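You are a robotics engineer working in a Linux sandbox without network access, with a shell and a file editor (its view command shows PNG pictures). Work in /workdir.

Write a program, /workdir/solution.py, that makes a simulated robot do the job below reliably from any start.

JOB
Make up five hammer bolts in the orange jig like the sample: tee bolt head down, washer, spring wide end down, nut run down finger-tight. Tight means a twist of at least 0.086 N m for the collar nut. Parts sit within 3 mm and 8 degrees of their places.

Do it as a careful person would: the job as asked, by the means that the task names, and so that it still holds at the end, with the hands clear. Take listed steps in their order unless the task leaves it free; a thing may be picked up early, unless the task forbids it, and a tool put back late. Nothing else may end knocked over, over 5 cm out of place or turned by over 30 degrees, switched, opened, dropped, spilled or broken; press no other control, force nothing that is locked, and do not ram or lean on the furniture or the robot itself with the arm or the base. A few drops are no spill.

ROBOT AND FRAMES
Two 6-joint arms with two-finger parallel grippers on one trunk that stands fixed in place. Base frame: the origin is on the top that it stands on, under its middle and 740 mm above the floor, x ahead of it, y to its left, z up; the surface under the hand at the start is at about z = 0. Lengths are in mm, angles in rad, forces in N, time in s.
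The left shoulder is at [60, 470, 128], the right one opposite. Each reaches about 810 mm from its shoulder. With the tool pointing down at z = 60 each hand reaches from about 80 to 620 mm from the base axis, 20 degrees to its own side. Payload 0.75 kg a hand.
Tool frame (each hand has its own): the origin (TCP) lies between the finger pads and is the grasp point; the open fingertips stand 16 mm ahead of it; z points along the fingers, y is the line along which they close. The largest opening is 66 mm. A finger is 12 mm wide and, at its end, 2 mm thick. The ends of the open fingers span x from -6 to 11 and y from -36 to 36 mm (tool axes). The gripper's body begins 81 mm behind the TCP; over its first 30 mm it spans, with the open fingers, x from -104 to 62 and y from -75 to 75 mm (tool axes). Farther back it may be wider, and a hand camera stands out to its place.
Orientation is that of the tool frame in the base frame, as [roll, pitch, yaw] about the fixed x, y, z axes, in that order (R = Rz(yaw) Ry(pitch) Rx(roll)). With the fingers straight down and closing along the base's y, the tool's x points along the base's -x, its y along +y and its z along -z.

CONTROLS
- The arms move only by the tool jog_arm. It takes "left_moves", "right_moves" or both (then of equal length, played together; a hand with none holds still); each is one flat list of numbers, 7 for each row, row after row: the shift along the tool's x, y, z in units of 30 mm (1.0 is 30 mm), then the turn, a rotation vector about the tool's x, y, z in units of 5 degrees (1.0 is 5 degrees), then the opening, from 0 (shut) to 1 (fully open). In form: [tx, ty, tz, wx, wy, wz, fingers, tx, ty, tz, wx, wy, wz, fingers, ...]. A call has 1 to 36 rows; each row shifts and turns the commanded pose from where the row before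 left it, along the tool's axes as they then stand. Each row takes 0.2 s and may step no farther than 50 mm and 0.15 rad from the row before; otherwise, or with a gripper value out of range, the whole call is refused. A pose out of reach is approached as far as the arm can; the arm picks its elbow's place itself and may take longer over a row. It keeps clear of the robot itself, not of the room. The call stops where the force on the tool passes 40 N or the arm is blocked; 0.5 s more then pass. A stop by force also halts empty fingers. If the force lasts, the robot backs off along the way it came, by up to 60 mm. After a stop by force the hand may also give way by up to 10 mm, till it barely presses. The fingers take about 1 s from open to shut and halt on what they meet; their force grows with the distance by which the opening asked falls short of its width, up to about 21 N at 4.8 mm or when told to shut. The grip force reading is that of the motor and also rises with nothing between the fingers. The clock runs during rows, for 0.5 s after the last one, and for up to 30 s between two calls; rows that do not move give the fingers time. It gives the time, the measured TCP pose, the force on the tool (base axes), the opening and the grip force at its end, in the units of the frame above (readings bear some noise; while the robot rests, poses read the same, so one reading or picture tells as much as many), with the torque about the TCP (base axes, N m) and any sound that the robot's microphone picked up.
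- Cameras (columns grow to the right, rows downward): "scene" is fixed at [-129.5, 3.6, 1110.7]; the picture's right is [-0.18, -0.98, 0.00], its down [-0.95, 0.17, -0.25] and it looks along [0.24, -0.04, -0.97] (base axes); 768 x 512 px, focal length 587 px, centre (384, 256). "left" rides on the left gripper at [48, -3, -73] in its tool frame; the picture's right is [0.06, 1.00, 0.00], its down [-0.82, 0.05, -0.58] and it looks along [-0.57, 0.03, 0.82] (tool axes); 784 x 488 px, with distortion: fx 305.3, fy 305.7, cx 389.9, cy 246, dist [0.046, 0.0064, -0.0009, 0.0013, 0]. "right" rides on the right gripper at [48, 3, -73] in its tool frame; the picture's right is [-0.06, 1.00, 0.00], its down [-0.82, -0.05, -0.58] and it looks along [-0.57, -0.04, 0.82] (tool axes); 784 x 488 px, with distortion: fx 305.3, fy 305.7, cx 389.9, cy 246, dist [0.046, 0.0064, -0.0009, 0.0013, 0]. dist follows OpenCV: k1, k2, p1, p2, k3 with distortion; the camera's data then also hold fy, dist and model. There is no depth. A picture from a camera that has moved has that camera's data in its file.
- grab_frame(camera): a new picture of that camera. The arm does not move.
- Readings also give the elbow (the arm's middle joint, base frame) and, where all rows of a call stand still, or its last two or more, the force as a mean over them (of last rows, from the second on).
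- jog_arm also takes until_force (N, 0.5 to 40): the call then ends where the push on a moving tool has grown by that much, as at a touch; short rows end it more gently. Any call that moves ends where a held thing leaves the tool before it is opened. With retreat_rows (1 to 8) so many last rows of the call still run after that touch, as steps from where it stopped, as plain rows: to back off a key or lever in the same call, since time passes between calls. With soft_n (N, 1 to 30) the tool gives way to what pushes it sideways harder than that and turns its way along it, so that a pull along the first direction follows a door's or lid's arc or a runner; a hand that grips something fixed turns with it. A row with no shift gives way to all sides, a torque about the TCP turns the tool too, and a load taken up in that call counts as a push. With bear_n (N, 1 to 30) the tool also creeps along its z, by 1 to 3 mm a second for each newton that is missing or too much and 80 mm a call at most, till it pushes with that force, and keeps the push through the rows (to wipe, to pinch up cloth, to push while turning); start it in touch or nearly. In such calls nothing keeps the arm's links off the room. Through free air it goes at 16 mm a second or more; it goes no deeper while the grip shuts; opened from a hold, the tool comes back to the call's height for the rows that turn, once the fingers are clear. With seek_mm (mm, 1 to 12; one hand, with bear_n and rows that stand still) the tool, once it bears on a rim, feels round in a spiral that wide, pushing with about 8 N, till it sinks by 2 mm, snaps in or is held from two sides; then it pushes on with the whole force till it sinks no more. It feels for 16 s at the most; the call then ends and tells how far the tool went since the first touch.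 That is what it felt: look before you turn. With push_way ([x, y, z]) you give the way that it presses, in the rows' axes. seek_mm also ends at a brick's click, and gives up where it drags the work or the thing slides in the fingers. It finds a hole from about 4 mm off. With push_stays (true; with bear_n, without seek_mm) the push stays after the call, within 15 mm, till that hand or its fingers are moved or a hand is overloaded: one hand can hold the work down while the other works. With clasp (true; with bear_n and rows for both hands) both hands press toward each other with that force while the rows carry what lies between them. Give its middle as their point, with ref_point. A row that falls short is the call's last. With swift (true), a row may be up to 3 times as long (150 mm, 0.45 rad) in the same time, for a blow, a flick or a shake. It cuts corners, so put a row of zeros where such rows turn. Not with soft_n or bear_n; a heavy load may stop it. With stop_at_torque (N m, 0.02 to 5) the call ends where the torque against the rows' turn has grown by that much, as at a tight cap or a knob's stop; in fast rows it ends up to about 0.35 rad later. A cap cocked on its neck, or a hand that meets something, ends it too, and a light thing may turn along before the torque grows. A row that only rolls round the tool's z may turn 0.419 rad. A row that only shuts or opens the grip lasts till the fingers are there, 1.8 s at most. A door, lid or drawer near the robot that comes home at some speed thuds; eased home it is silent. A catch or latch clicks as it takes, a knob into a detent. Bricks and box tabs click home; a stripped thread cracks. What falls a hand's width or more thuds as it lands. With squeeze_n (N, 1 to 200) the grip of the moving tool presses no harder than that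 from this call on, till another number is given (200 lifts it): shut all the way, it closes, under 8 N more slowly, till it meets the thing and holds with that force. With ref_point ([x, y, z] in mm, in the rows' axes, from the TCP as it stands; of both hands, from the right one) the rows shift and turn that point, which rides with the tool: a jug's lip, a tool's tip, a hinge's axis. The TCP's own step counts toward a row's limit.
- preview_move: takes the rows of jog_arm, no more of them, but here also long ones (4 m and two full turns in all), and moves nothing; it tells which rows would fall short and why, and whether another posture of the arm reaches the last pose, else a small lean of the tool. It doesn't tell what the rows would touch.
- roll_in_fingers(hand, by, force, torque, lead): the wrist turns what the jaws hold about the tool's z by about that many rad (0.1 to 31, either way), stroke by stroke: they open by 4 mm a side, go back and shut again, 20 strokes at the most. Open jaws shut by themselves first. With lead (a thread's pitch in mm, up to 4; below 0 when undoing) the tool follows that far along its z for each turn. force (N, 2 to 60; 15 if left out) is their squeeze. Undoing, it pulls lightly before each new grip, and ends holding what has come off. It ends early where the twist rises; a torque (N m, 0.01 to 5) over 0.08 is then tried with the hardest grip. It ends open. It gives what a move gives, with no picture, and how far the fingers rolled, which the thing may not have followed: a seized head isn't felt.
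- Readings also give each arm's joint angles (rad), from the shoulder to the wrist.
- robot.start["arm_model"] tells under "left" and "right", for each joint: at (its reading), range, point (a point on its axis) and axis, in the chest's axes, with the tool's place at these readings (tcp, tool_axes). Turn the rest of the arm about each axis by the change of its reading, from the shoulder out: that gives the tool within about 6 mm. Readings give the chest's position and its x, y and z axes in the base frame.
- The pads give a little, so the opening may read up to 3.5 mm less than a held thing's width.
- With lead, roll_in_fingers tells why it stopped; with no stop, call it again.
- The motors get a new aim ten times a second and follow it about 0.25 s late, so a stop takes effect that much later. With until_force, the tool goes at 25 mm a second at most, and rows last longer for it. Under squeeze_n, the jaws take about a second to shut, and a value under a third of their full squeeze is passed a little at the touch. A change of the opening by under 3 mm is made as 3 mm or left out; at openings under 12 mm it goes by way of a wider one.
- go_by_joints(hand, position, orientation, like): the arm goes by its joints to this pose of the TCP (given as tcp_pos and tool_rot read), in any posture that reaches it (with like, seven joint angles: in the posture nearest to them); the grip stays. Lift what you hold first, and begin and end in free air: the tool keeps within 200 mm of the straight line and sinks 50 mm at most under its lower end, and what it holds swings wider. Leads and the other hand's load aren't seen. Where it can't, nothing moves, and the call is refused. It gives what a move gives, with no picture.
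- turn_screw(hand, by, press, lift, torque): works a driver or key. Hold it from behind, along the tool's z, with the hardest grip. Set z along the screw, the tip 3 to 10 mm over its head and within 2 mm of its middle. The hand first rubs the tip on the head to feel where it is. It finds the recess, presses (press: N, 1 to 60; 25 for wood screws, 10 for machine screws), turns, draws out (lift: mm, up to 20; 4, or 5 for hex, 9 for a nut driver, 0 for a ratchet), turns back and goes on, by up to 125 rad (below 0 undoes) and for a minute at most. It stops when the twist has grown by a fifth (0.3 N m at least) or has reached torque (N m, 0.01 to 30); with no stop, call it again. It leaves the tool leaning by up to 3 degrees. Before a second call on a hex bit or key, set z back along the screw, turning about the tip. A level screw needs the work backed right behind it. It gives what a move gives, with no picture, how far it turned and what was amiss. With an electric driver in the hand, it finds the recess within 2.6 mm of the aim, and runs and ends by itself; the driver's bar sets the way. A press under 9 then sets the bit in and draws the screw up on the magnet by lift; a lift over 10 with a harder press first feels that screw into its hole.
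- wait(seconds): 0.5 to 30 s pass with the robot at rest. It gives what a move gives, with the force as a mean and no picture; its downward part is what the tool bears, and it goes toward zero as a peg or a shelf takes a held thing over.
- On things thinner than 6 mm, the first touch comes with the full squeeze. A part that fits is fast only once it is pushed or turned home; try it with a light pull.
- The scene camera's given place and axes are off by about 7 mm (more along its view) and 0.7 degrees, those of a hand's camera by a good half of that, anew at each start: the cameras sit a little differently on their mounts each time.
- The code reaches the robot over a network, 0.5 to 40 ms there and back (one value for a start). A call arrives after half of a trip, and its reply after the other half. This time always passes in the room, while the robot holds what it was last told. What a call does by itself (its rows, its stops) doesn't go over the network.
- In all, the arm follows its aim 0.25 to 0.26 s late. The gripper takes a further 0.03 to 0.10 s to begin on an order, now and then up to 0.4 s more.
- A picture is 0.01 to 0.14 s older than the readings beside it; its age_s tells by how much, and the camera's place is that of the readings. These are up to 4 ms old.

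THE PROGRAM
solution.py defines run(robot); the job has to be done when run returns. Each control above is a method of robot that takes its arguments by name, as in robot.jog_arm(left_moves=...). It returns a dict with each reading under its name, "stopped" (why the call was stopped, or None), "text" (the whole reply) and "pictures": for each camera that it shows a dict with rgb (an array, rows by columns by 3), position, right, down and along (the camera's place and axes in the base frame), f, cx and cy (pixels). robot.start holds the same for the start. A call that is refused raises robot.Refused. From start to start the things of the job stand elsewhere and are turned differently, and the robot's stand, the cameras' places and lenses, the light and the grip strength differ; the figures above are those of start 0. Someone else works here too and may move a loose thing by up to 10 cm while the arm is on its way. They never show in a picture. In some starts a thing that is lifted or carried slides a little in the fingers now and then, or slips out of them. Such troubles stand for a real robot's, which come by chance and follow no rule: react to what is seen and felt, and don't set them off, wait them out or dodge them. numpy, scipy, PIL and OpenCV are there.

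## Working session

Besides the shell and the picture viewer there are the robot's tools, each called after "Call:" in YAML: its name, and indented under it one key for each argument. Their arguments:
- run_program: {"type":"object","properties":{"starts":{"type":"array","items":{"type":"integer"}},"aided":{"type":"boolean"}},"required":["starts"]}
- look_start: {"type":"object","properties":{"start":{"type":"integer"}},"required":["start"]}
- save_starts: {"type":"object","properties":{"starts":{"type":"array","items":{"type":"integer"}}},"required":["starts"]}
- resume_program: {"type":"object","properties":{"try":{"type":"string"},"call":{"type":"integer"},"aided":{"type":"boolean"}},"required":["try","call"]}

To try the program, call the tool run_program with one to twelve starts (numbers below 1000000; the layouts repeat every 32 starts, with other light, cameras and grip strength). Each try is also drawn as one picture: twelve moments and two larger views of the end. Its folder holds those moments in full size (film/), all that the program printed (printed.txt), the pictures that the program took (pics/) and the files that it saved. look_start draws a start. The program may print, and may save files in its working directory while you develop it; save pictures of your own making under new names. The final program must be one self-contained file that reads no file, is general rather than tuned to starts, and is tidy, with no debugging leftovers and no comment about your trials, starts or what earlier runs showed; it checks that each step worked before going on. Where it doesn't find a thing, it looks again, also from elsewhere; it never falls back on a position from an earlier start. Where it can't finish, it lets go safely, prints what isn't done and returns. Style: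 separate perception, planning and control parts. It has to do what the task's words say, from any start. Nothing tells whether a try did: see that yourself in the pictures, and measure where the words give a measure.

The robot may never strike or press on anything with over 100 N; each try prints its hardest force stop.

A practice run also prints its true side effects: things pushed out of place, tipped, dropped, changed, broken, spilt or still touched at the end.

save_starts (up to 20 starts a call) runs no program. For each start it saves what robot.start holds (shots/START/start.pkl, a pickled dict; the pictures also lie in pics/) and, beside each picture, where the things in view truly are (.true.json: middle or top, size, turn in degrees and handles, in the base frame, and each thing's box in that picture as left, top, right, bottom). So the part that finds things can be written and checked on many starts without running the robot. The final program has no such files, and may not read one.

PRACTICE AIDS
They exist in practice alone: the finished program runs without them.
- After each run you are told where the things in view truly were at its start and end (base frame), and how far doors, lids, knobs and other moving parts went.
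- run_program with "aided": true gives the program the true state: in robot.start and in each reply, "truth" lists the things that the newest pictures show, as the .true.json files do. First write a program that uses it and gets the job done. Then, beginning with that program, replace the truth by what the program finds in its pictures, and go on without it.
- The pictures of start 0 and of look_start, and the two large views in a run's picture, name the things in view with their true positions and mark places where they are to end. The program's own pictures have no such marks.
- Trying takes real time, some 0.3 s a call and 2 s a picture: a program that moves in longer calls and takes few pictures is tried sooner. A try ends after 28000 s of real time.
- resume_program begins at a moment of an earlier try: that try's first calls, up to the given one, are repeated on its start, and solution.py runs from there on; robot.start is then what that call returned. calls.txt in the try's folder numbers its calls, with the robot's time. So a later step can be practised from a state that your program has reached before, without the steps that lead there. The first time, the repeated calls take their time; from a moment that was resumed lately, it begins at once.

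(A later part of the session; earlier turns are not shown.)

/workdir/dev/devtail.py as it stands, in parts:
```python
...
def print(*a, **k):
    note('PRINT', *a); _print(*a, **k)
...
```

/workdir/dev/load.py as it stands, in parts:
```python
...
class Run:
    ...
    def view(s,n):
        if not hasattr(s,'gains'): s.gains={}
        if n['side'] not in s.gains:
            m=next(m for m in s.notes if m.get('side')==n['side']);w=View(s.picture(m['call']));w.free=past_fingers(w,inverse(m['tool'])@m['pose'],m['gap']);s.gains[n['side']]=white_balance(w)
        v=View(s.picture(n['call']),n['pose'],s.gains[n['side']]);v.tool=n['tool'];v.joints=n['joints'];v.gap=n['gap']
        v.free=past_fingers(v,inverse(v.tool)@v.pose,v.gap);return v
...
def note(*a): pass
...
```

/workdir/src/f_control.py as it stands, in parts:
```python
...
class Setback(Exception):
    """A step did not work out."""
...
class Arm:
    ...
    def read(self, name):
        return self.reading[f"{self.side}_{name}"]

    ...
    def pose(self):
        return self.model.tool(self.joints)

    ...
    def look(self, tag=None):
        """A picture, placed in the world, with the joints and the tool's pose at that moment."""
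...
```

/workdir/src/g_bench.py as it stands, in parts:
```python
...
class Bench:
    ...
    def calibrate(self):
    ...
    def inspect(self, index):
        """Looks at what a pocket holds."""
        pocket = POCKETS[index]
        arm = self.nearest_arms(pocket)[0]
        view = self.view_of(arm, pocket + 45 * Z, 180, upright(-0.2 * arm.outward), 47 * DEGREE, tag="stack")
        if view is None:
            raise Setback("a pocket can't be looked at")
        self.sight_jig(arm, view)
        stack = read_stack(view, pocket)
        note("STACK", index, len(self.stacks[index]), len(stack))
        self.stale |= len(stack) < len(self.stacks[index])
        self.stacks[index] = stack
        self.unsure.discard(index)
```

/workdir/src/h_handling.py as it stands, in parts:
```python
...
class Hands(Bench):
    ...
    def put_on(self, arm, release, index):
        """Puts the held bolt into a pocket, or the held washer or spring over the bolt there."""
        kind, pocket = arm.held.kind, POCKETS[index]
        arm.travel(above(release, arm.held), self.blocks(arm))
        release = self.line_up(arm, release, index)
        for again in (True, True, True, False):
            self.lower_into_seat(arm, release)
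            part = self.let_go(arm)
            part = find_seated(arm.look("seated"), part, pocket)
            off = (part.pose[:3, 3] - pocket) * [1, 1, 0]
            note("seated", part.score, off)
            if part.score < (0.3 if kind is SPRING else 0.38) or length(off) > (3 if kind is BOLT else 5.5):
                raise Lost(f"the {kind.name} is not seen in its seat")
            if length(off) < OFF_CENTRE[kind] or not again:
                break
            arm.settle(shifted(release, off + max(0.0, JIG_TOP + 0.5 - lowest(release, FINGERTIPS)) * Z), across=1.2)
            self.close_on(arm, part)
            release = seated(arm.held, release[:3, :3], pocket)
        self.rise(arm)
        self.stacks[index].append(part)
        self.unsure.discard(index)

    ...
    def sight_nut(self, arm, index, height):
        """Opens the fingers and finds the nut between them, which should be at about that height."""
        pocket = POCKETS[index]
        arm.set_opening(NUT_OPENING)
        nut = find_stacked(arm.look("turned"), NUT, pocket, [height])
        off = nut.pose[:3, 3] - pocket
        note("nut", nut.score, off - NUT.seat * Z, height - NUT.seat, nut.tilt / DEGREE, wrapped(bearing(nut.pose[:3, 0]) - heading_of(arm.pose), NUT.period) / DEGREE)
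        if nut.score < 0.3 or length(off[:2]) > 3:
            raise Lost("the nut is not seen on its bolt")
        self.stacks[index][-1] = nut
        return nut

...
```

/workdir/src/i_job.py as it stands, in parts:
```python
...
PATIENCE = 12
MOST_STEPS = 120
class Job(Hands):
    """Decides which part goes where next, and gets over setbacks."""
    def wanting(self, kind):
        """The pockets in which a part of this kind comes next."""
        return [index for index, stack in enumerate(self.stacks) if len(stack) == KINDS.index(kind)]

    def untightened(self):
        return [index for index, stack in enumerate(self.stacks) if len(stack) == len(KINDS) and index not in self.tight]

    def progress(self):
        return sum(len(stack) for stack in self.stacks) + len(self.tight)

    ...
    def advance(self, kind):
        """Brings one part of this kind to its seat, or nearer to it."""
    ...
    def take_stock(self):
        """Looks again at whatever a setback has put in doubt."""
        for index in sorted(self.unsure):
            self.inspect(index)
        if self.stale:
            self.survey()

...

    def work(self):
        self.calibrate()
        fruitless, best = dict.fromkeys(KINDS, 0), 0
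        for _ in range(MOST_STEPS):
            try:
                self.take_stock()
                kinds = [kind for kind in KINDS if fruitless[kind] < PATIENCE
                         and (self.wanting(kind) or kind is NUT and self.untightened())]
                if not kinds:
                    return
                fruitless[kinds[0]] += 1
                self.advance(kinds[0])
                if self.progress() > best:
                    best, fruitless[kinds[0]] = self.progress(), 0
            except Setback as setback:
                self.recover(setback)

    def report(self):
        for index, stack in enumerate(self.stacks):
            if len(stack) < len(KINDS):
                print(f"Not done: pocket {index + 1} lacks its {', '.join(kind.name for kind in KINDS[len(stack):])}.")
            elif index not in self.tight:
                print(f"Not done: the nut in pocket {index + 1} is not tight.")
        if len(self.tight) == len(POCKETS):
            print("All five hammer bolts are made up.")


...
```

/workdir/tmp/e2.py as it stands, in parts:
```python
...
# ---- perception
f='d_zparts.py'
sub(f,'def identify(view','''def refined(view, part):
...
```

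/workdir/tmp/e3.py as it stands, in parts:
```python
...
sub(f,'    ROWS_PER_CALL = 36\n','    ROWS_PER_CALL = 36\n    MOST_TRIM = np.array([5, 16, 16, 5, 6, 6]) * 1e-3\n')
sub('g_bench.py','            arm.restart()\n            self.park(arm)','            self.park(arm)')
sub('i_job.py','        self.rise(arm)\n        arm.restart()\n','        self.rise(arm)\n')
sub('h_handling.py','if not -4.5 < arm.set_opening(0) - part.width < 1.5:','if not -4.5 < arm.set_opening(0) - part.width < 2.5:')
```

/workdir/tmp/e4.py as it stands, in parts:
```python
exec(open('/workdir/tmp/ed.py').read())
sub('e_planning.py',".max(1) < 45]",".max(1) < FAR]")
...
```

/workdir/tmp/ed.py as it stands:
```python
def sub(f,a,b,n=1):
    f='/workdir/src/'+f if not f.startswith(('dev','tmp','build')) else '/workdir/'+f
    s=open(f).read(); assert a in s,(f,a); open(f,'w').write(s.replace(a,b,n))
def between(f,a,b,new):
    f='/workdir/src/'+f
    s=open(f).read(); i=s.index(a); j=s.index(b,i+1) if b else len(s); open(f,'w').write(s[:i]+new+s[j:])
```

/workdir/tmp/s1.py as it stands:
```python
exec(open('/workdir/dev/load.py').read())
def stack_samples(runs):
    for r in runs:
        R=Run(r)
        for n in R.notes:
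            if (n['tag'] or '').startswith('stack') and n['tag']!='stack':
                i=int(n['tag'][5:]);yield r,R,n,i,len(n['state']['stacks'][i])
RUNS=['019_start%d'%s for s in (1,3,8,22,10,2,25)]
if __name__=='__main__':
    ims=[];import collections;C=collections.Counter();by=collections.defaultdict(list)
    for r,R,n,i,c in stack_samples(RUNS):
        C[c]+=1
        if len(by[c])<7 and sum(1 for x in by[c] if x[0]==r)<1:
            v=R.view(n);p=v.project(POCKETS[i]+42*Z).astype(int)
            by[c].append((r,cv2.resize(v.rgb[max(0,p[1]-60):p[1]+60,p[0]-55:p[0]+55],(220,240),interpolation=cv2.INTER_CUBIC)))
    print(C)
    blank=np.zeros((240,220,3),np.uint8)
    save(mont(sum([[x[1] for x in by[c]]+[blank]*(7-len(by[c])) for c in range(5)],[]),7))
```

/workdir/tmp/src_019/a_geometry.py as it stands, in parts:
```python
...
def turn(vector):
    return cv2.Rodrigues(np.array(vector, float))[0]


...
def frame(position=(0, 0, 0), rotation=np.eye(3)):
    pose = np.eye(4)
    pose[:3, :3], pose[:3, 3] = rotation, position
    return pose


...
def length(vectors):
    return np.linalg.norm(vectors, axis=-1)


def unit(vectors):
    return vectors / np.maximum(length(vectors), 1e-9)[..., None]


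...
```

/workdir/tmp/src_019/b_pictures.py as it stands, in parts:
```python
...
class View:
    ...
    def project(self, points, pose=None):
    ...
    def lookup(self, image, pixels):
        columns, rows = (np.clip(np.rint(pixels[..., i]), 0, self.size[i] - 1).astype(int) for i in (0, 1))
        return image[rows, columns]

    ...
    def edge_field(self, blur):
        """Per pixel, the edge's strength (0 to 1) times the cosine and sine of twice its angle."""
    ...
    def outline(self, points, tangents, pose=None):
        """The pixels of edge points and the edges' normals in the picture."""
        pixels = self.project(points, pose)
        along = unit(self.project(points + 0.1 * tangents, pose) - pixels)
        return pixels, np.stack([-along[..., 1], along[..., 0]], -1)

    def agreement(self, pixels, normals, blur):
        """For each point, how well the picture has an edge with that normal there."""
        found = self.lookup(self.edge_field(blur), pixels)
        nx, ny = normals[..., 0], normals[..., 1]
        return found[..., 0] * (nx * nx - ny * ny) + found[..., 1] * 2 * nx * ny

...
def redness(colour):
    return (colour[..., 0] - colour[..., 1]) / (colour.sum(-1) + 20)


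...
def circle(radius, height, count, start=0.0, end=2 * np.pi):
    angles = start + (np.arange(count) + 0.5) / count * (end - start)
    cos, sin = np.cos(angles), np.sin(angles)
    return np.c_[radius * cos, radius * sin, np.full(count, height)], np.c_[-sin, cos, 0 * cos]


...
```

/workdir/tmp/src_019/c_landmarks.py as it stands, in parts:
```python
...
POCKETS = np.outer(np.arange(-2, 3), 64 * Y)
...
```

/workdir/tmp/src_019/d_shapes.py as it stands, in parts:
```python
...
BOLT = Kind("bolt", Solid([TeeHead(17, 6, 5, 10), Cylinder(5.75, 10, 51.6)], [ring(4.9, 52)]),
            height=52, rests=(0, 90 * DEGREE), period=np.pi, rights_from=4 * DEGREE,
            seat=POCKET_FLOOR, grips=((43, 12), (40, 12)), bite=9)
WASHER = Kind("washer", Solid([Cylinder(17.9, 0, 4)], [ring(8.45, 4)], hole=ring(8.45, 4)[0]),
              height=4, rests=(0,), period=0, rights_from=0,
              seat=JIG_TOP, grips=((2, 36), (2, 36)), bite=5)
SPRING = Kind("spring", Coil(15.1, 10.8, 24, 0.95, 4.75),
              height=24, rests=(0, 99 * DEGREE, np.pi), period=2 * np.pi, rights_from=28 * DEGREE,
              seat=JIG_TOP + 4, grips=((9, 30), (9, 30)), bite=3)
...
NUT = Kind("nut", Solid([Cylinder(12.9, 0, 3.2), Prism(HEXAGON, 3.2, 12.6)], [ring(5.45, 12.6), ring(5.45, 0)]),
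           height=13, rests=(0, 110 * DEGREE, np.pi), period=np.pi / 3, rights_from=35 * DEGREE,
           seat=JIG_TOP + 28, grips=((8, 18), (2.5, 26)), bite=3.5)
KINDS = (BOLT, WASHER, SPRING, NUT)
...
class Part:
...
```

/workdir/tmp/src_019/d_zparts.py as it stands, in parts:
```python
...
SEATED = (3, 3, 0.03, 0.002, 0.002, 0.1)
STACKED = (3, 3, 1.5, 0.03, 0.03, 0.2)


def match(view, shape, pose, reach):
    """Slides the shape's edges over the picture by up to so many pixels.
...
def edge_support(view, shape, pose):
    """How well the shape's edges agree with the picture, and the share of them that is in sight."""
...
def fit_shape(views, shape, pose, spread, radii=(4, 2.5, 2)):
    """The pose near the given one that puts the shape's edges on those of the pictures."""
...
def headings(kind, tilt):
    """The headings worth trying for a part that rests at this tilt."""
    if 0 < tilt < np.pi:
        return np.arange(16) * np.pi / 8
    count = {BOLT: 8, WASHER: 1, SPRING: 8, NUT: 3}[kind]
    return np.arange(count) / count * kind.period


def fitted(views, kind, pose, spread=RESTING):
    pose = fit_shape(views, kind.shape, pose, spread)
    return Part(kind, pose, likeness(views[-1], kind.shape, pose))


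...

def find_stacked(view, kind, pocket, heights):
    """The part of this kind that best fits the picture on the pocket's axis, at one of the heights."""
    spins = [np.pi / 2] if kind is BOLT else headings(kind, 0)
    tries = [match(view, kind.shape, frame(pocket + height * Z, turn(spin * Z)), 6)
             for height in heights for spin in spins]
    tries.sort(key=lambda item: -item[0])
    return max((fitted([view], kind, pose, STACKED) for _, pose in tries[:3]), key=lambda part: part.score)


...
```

View /workdir/tmp/a.png

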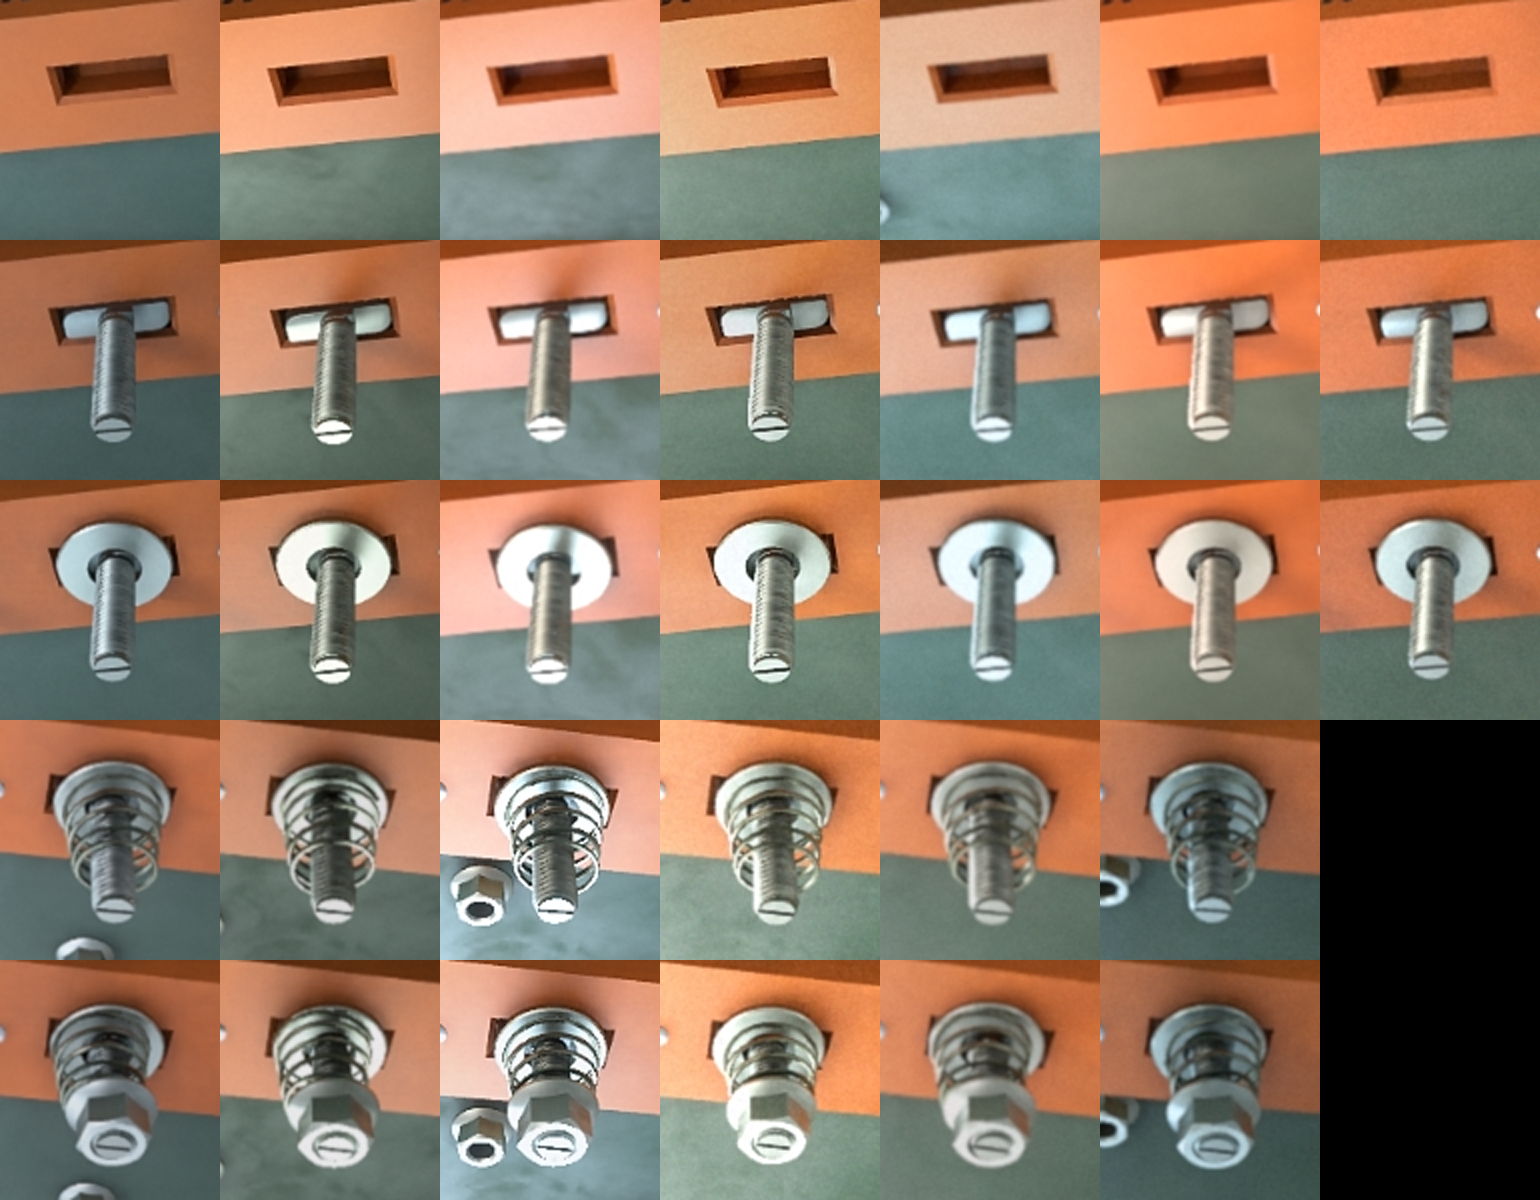

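```bash
cd /workdir && cat > tmp/s2.py <<'EOF'
exec(open('/workdir/tmp/s1.py').read().split("if __name__")[0])
import collections
F=collections.defaultdict(list)
def grey_share(view,points):
    return (redness(view.lookup(view.colour,view.project(points)))<0.05).mean()
for r,R,n,i,c in stack_samples(RUNS):
    v=R.view(n);pk=POCKETS[i];row=[]
    for kind in KINDS:
        p=find_stacked(v,kind,pk,kind.seat+np.arange(0,11 if kind is NUT else 1,2.5))
        row+=[p.score,edge_support(v,kind.shape,p.pose)[0],length((p.pose[:3,3]-pk)[:2]),p.pose[2,3]-kind.seat]
    head=np.array([[x,y,24] for x in (-3,0,3) for y in (-13,-10,10,13)])+pk
    ann=circle(14,28.6,40)[0];ann=ann[abs(ann[:,0])>9];ann=ann[np.abs(np.cross(unit((v.eye-pk)*[1,1,0]),ann)[:,2])>0]+pk
    row+=[grey_share(v,head),grey_share(v,ann)]
    F[c].append(row)
names=[k.name[0]+x for k in KINDS for x in ('like','edge','off','dz')]+['head','ann']
for j,nm in enumerate(names):
    print(nm.ljust(6),' | '.join('%5.2f %5.2f %5.2f'%tuple(np.percentile(np.array(F[c])[:,j],[0,50,100])) for c in range(5)))
EOF
time python3 tmp/s2.py
```

```text
blike   0.00  0.00  0.03 |  0.30  0.56  0.59 |  0.30  0.48  0.53 |  0.25  0.38  0.44 |  0.23  0.29  0.34
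bedge   0.00  0.00  0.03 |  0.54  0.65  0.71 |  0.38  0.47  0.51 |  0.29  0.35  0.44 |  0.21  0.27  0.35
boff    3.55  4.14  7.51 |  0.60  2.48  3.74 |  0.49  1.70  4.20 |  0.37  1.94  3.56 |  0.24  1.69  5.13
bdz    -0.24  2.53  3.51 | -3.64 -2.33 -0.37 | -2.89 -0.80  0.09 | -2.23 -1.04  0.80 | -1.24  2.39  4.60
wlike   0.00  0.00  0.05 |  0.06  0.10  0.12 |  0.37  0.51  0.53 |  0.34  0.44  0.49 |  0.34  0.44  0.50
wedge   0.07  0.07  0.08 |  0.04  0.09  0.13 |  0.58  0.64  0.68 |  0.49  0.53  0.64 |  0.48  0.56  0.63
woff    4.26  5.63  7.96 |  3.20  4.80  6.33 |  0.16  0.80  2.20 |  0.10  1.56  3.11 |  0.23  2.08  3.39
wdz    -1.34  0.70  2.23 | -0.26  1.68  3.61 | -2.32 -1.17 -0.14 | -1.75 -0.89  0.23 | -1.96 -0.70  0.17
slike   0.00  0.01  0.05 |  0.00  0.00  0.11 |  0.10  0.13  0.18 |  0.25  0.30  0.34 |  0.25  0.30  0.33
sedge   0.02  0.04  0.05 |  0.00  0.00  0.07 |  0.04  0.07  0.13 |  0.18  0.25  0.31 |  0.21  0.26  0.29
soff    4.25  5.24  6.65 |  5.28  6.65  8.39 |  4.49  5.54  6.31 |  0.95  4.55  7.02 |  1.96  4.36  7.55
sdz    -0.82  0.03  1.65 | -1.41  0.87  1.93 | -2.88 -0.84  0.29 | -0.85  0.73  1.83 | -1.55  1.15  3.58
nlike   0.01  0.01  0.11 |  0.05  0.10  0.16 |  0.07  0.10  0.14 |  0.14  0.21  0.28 |  0.32  0.51  0.57
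nedge   0.05  0.06  0.09 |  0.03  0.06  0.13 |  0.05  0.07  0.10 |  0.10  0.18  0.27 |  0.51  0.60  0.67
noff    1.90  3.68  5.51 |  2.44  4.34  8.53 |  1.82  4.20  6.94 |  1.38  3.83  6.14 |  0.27  1.38  2.29
ndz     2.31  5.12  7.65 | -1.31  3.19 11.71 | -0.72  1.45 10.26 | -3.83 -0.31  2.38 | -2.16 -1.04  0.88
head    0.00  0.00  0.00 |  1.00  1.00  1.00 |  1.00  1.00  1.00 |  1.00  1.00  1.00 |  1.00  1.00  1.00
ann     0.00  0.00  0.00 |  0.29  0.33  0.54 |  1.00  1.00  1.00 |  1.00  1.00  1.00 |  1.00  1.00  1.00
real	0m41.563s
user	0m40.502s
sys	0m1.050s
```

```bash
cd /workdir && cat > tmp/s3.py <<'EOF'
exec(open('/workdir/tmp/s1.py').read().split("if __name__")[0])
import collections
F=collections.defaultdict(list)
for r,R,n,i,c in stack_samples(RUNS):
    v=R.view(n);pk=POCKETS[i];row=[]
    aside=unit(np.cross(v.eye-pk,Z))
    pts=np.array([pk+s*rr*aside+z*Z for s in (-1,1) for rr in (8.5,10,11.5) for z in np.arange(31,50,1.0)])
    px=v.project(pts)
    row+=[length(v.lookup(v.edge_field(0.6),px)).mean()]
    nor=v.outline(pts,np.tile(aside,(len(pts),1)))[1]
    row+=[v.agreement(px,nor,0.6).mean()]
    STACKED=(0.7,0.7,3,0.02,0.02,0.2)
    for kind in KINDS:
        spins=[np.pi/2] if kind is BOLT else headings(kind,0)
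        H=kind.seat+np.arange(0,11 if kind is NUT else 1,2.0)
        tries=sorted((frame(pk+h*Z,turn(s*Z)) for h in H for s in spins),key=lambda p:-edge_support(v,kind.shape,p)[0])
        P=[fit_shape([v],kind.shape,p,STACKED if kind is NUT else (1.5,1.5,.1,.005,.005,.2)) for p in tries[:4]]
        p=max(P,key=lambda p:edge_support(v,kind.shape,p)[0])
        row+=[edge_support(v,kind.shape,p)[0],length((p[:3,3]-pk)[:2]),p[2,3]-kind.seat]
    F[c].append(row)
names=['dens','agree']+[k.name[0]+x for k in KINDS for x in ('edge','off','dz')]
for j,nm in enumerate(names):
    print(nm.ljust(6),' | '.join('%5.2f %5.2f %5.2f'%tuple(np.percentile(np.array(F[c])[:,j],[0,50,100])) for c in range(5)))
EOF
time python3 tmp/s3.py
```

```text
dens    0.25  0.31  0.34 |  0.30  0.38  0.48 |  0.25  0.34  0.43 |  0.60  0.65  0.71 |  0.59  0.68  0.73
agree   0.24  0.28  0.31 |  0.12  0.29  0.34 |  0.06  0.13  0.18 | -0.13  0.02  0.09 | -0.08  0.03  0.14
bedge   0.00  0.00  0.00 |  0.58  0.65  0.71 |  0.38  0.46  0.52 |  0.27  0.34  0.40 |  0.09  0.23  0.31
boff    1.26  1.33  1.85 |  0.26  0.76  1.37 |  0.39  0.89  1.52 |  0.11  0.68  1.28 |  0.12  0.59  1.48
bdz     0.02  0.03  0.05 | -0.10 -0.05  0.01 | -0.08 -0.03  0.00 | -0.05 -0.01  0.07 | -0.03  0.01  0.03
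wedge   0.00  0.00  0.01 |  0.00  0.00  0.06 |  0.57  0.63  0.68 |  0.43  0.50  0.62 |  0.45  0.52  0.60
woff    0.29  0.61  2.70 |  0.04  0.77  1.60 |  0.34  0.84  1.79 |  0.25  0.64  1.67 |  0.07  0.74  1.70
wdz    -0.01  0.01  0.01 | -0.01  0.01  0.03 | -0.01 -0.00  0.00 | -0.01 -0.00  0.02 | -0.03 -0.00  0.01
sedge   0.01  0.01  0.01 |  0.00  0.00  0.00 |  0.00  0.00  0.00 |  0.16  0.22  0.33 |  0.17  0.22  0.26
soff    0.09  0.35  0.61 |  0.15  0.53  1.41 |  0.25  0.52  1.01 |  0.16  0.48  0.84 |  0.05  0.54  1.00
sdz    -0.01 -0.00  0.00 | -0.03  0.00  0.01 | -0.01  0.00  0.01 | -0.06  0.00  0.04 | -0.03  0.00  0.03
nedge   0.06  0.06  0.07 |  0.01  0.04  0.12 |  0.01  0.04  0.12 |  0.02  0.12  0.18 |  0.51  0.61  0.67
noff    0.01  0.35  0.37 |  0.10  0.54  1.51 |  0.00  0.55  1.84 |  0.19  0.65  1.08 |  0.07  0.95  1.51
ndz     4.91  6.14  7.49 |  0.20  4.92  9.49 | -0.04  5.87  9.32 | -0.73  0.56  1.66 | -1.50 -0.88 -0.24
real	0m37.096s
user	0m35.911s
sys	0m0.983s
```

```bash
cd /workdir && cat > tmp/e5.py <<'EOF'
exec(open('/workdir/tmp/ed.py').read())
between('d_zparts.py','def find_stacked(',None,'''def find_nut(view, pocket, height):
    """The nut on the pocket's bolt, at about that height, in a picture from between the fingers."""
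    tries = [match(view, NUT.shape, frame(pocket + height * Z, turn(spin * Z)), 6) for spin in headings(NUT, 0)]
    return max((fitted([view], NUT, pose, STACKED) for _, pose in tries), key=lambda part: part.score)


def read_stack(view, pocket):
    """The parts that a pocket holds, from the bolt up, in a picture from the side."""
    stack = []
    for kind in KINDS:
        def support(pose):
            return edge_support(view, kind.shape, pose)[0]

        heights = kind.seat + np.arange(0, 13 if kind is NUT else 1, 2.0)
        spins = [np.pi / 2] if kind is BOLT else headings(kind, 0)
        poses = sorted((frame(pocket + z * Z, turn(spin * Z)) for z in heights for spin in spins), key=support)
        pose = max((fit_shape([view], kind.shape, pose, THREADED if kind is NUT else SEATED_WELL)
                    for pose in poses[-4:]), key=support)
        stack.append(Part(kind, pose, support(pose)))
    note("stacked", *[p.score for p in stack], stack[-1].pose[2, 3] - NUT.seat)
    return stack[:max([i + 1 for i, part in enumerate(stack) if part.score > SEEN_IN_STACK[part.kind]] + [0])]
''')
sub('d_zparts.py','STACKED = (3, 3, 1.5, 0.03, 0.03, 0.2)\n','''SEATED_WELL = (1.5, 1.5, 0.1, 0.005, 0.005, 0.2)
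STACKED = (3, 3, 1.5, 0.03, 0.03, 0.2)
THREADED = (0.7, 0.7, 3, 0.02, 0.02, 0.2)
SEEN_IN_STACK = {BOLT: 0.25, WASHER: 0.25, SPRING: 0.08, NUT: 0.35}
''')
sub('h_handling.py','find_stacked(arm.look("turned"), NUT, pocket, [height])','find_nut(arm.look("turned"), pocket, height)')
sub('h_handling.py','part.score < (0.3 if kind is SPRING else 0.38)','part.score < (0.3 if kind is SPRING else 0.33)')
sub('g_bench.py','''        self.stacks[index] = stack
''','''        if len(stack) < len(KINDS) or stack[-1].pose[2, 3] > NUT.seat + 2:
            self.tight.discard(index)
        self.stacks[index] = stack
''')
between('i_job.py','    def work(self):','    def report','''    def work(self):
        """Goes on while anything is left that can be done; looks all the pockets over before it ends."""
        self.calibrate()
        fruitless, best, looked_over = dict.fromkeys(KINDS, 0), 0, False
        for _ in range(MOST_STEPS):
            try:
                self.take_stock()
                kinds = [kind for kind in KINDS if fruitless[kind] < PATIENCE
                         and (self.wanting(kind) or kind is NUT and self.untightened())]
                if kinds:
                    fruitless[kinds[0]] += 1
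                    looked_over = False
                    self.advance(kinds[0])
                    if self.progress() > best:
                        best, fruitless[kinds[0]] = self.progress(), 0
                elif looked_over:
                    return
                else:
                    self.unsure, looked_over = set(range(len(POCKETS))), True
            except Setback as setback:
                self.recover(setback)

''')
EOF
python3 tmp/e5.py; cat > tmp/x23.py <<'EOF'
_recover = Job.recover
def recover(self, setback):
    self.setbacks = getattr(self, "setbacks", 0) + 1
    if self.setbacks > 7: raise Setback("dev: too many setbacks")
    return _recover(self, setback)
Job.recover = recover
EOF
python3 build.py tmp/x23.py && cp -r src tmp/src_020 && cat > tmp/s4.py <<'EOF'
exec(open('/workdir/tmp/s1.py').read().split("if __name__")[0])
print([ (c,len(read_stack(R.view(n),POCKETS[i]))) for k,(r,R,n,i,c) in enumerate(stack_samples(RUNS[:2])) if k%3==0])
EOF
python3 tmp/s4.py
```

```text
[(0, 0), (1, 1), (2, 2), (3, 3), (4, 4), (4, 4), (1, 1), (1, 1), (2, 2), (3, 3), (4, 4), (4, 4)]
```

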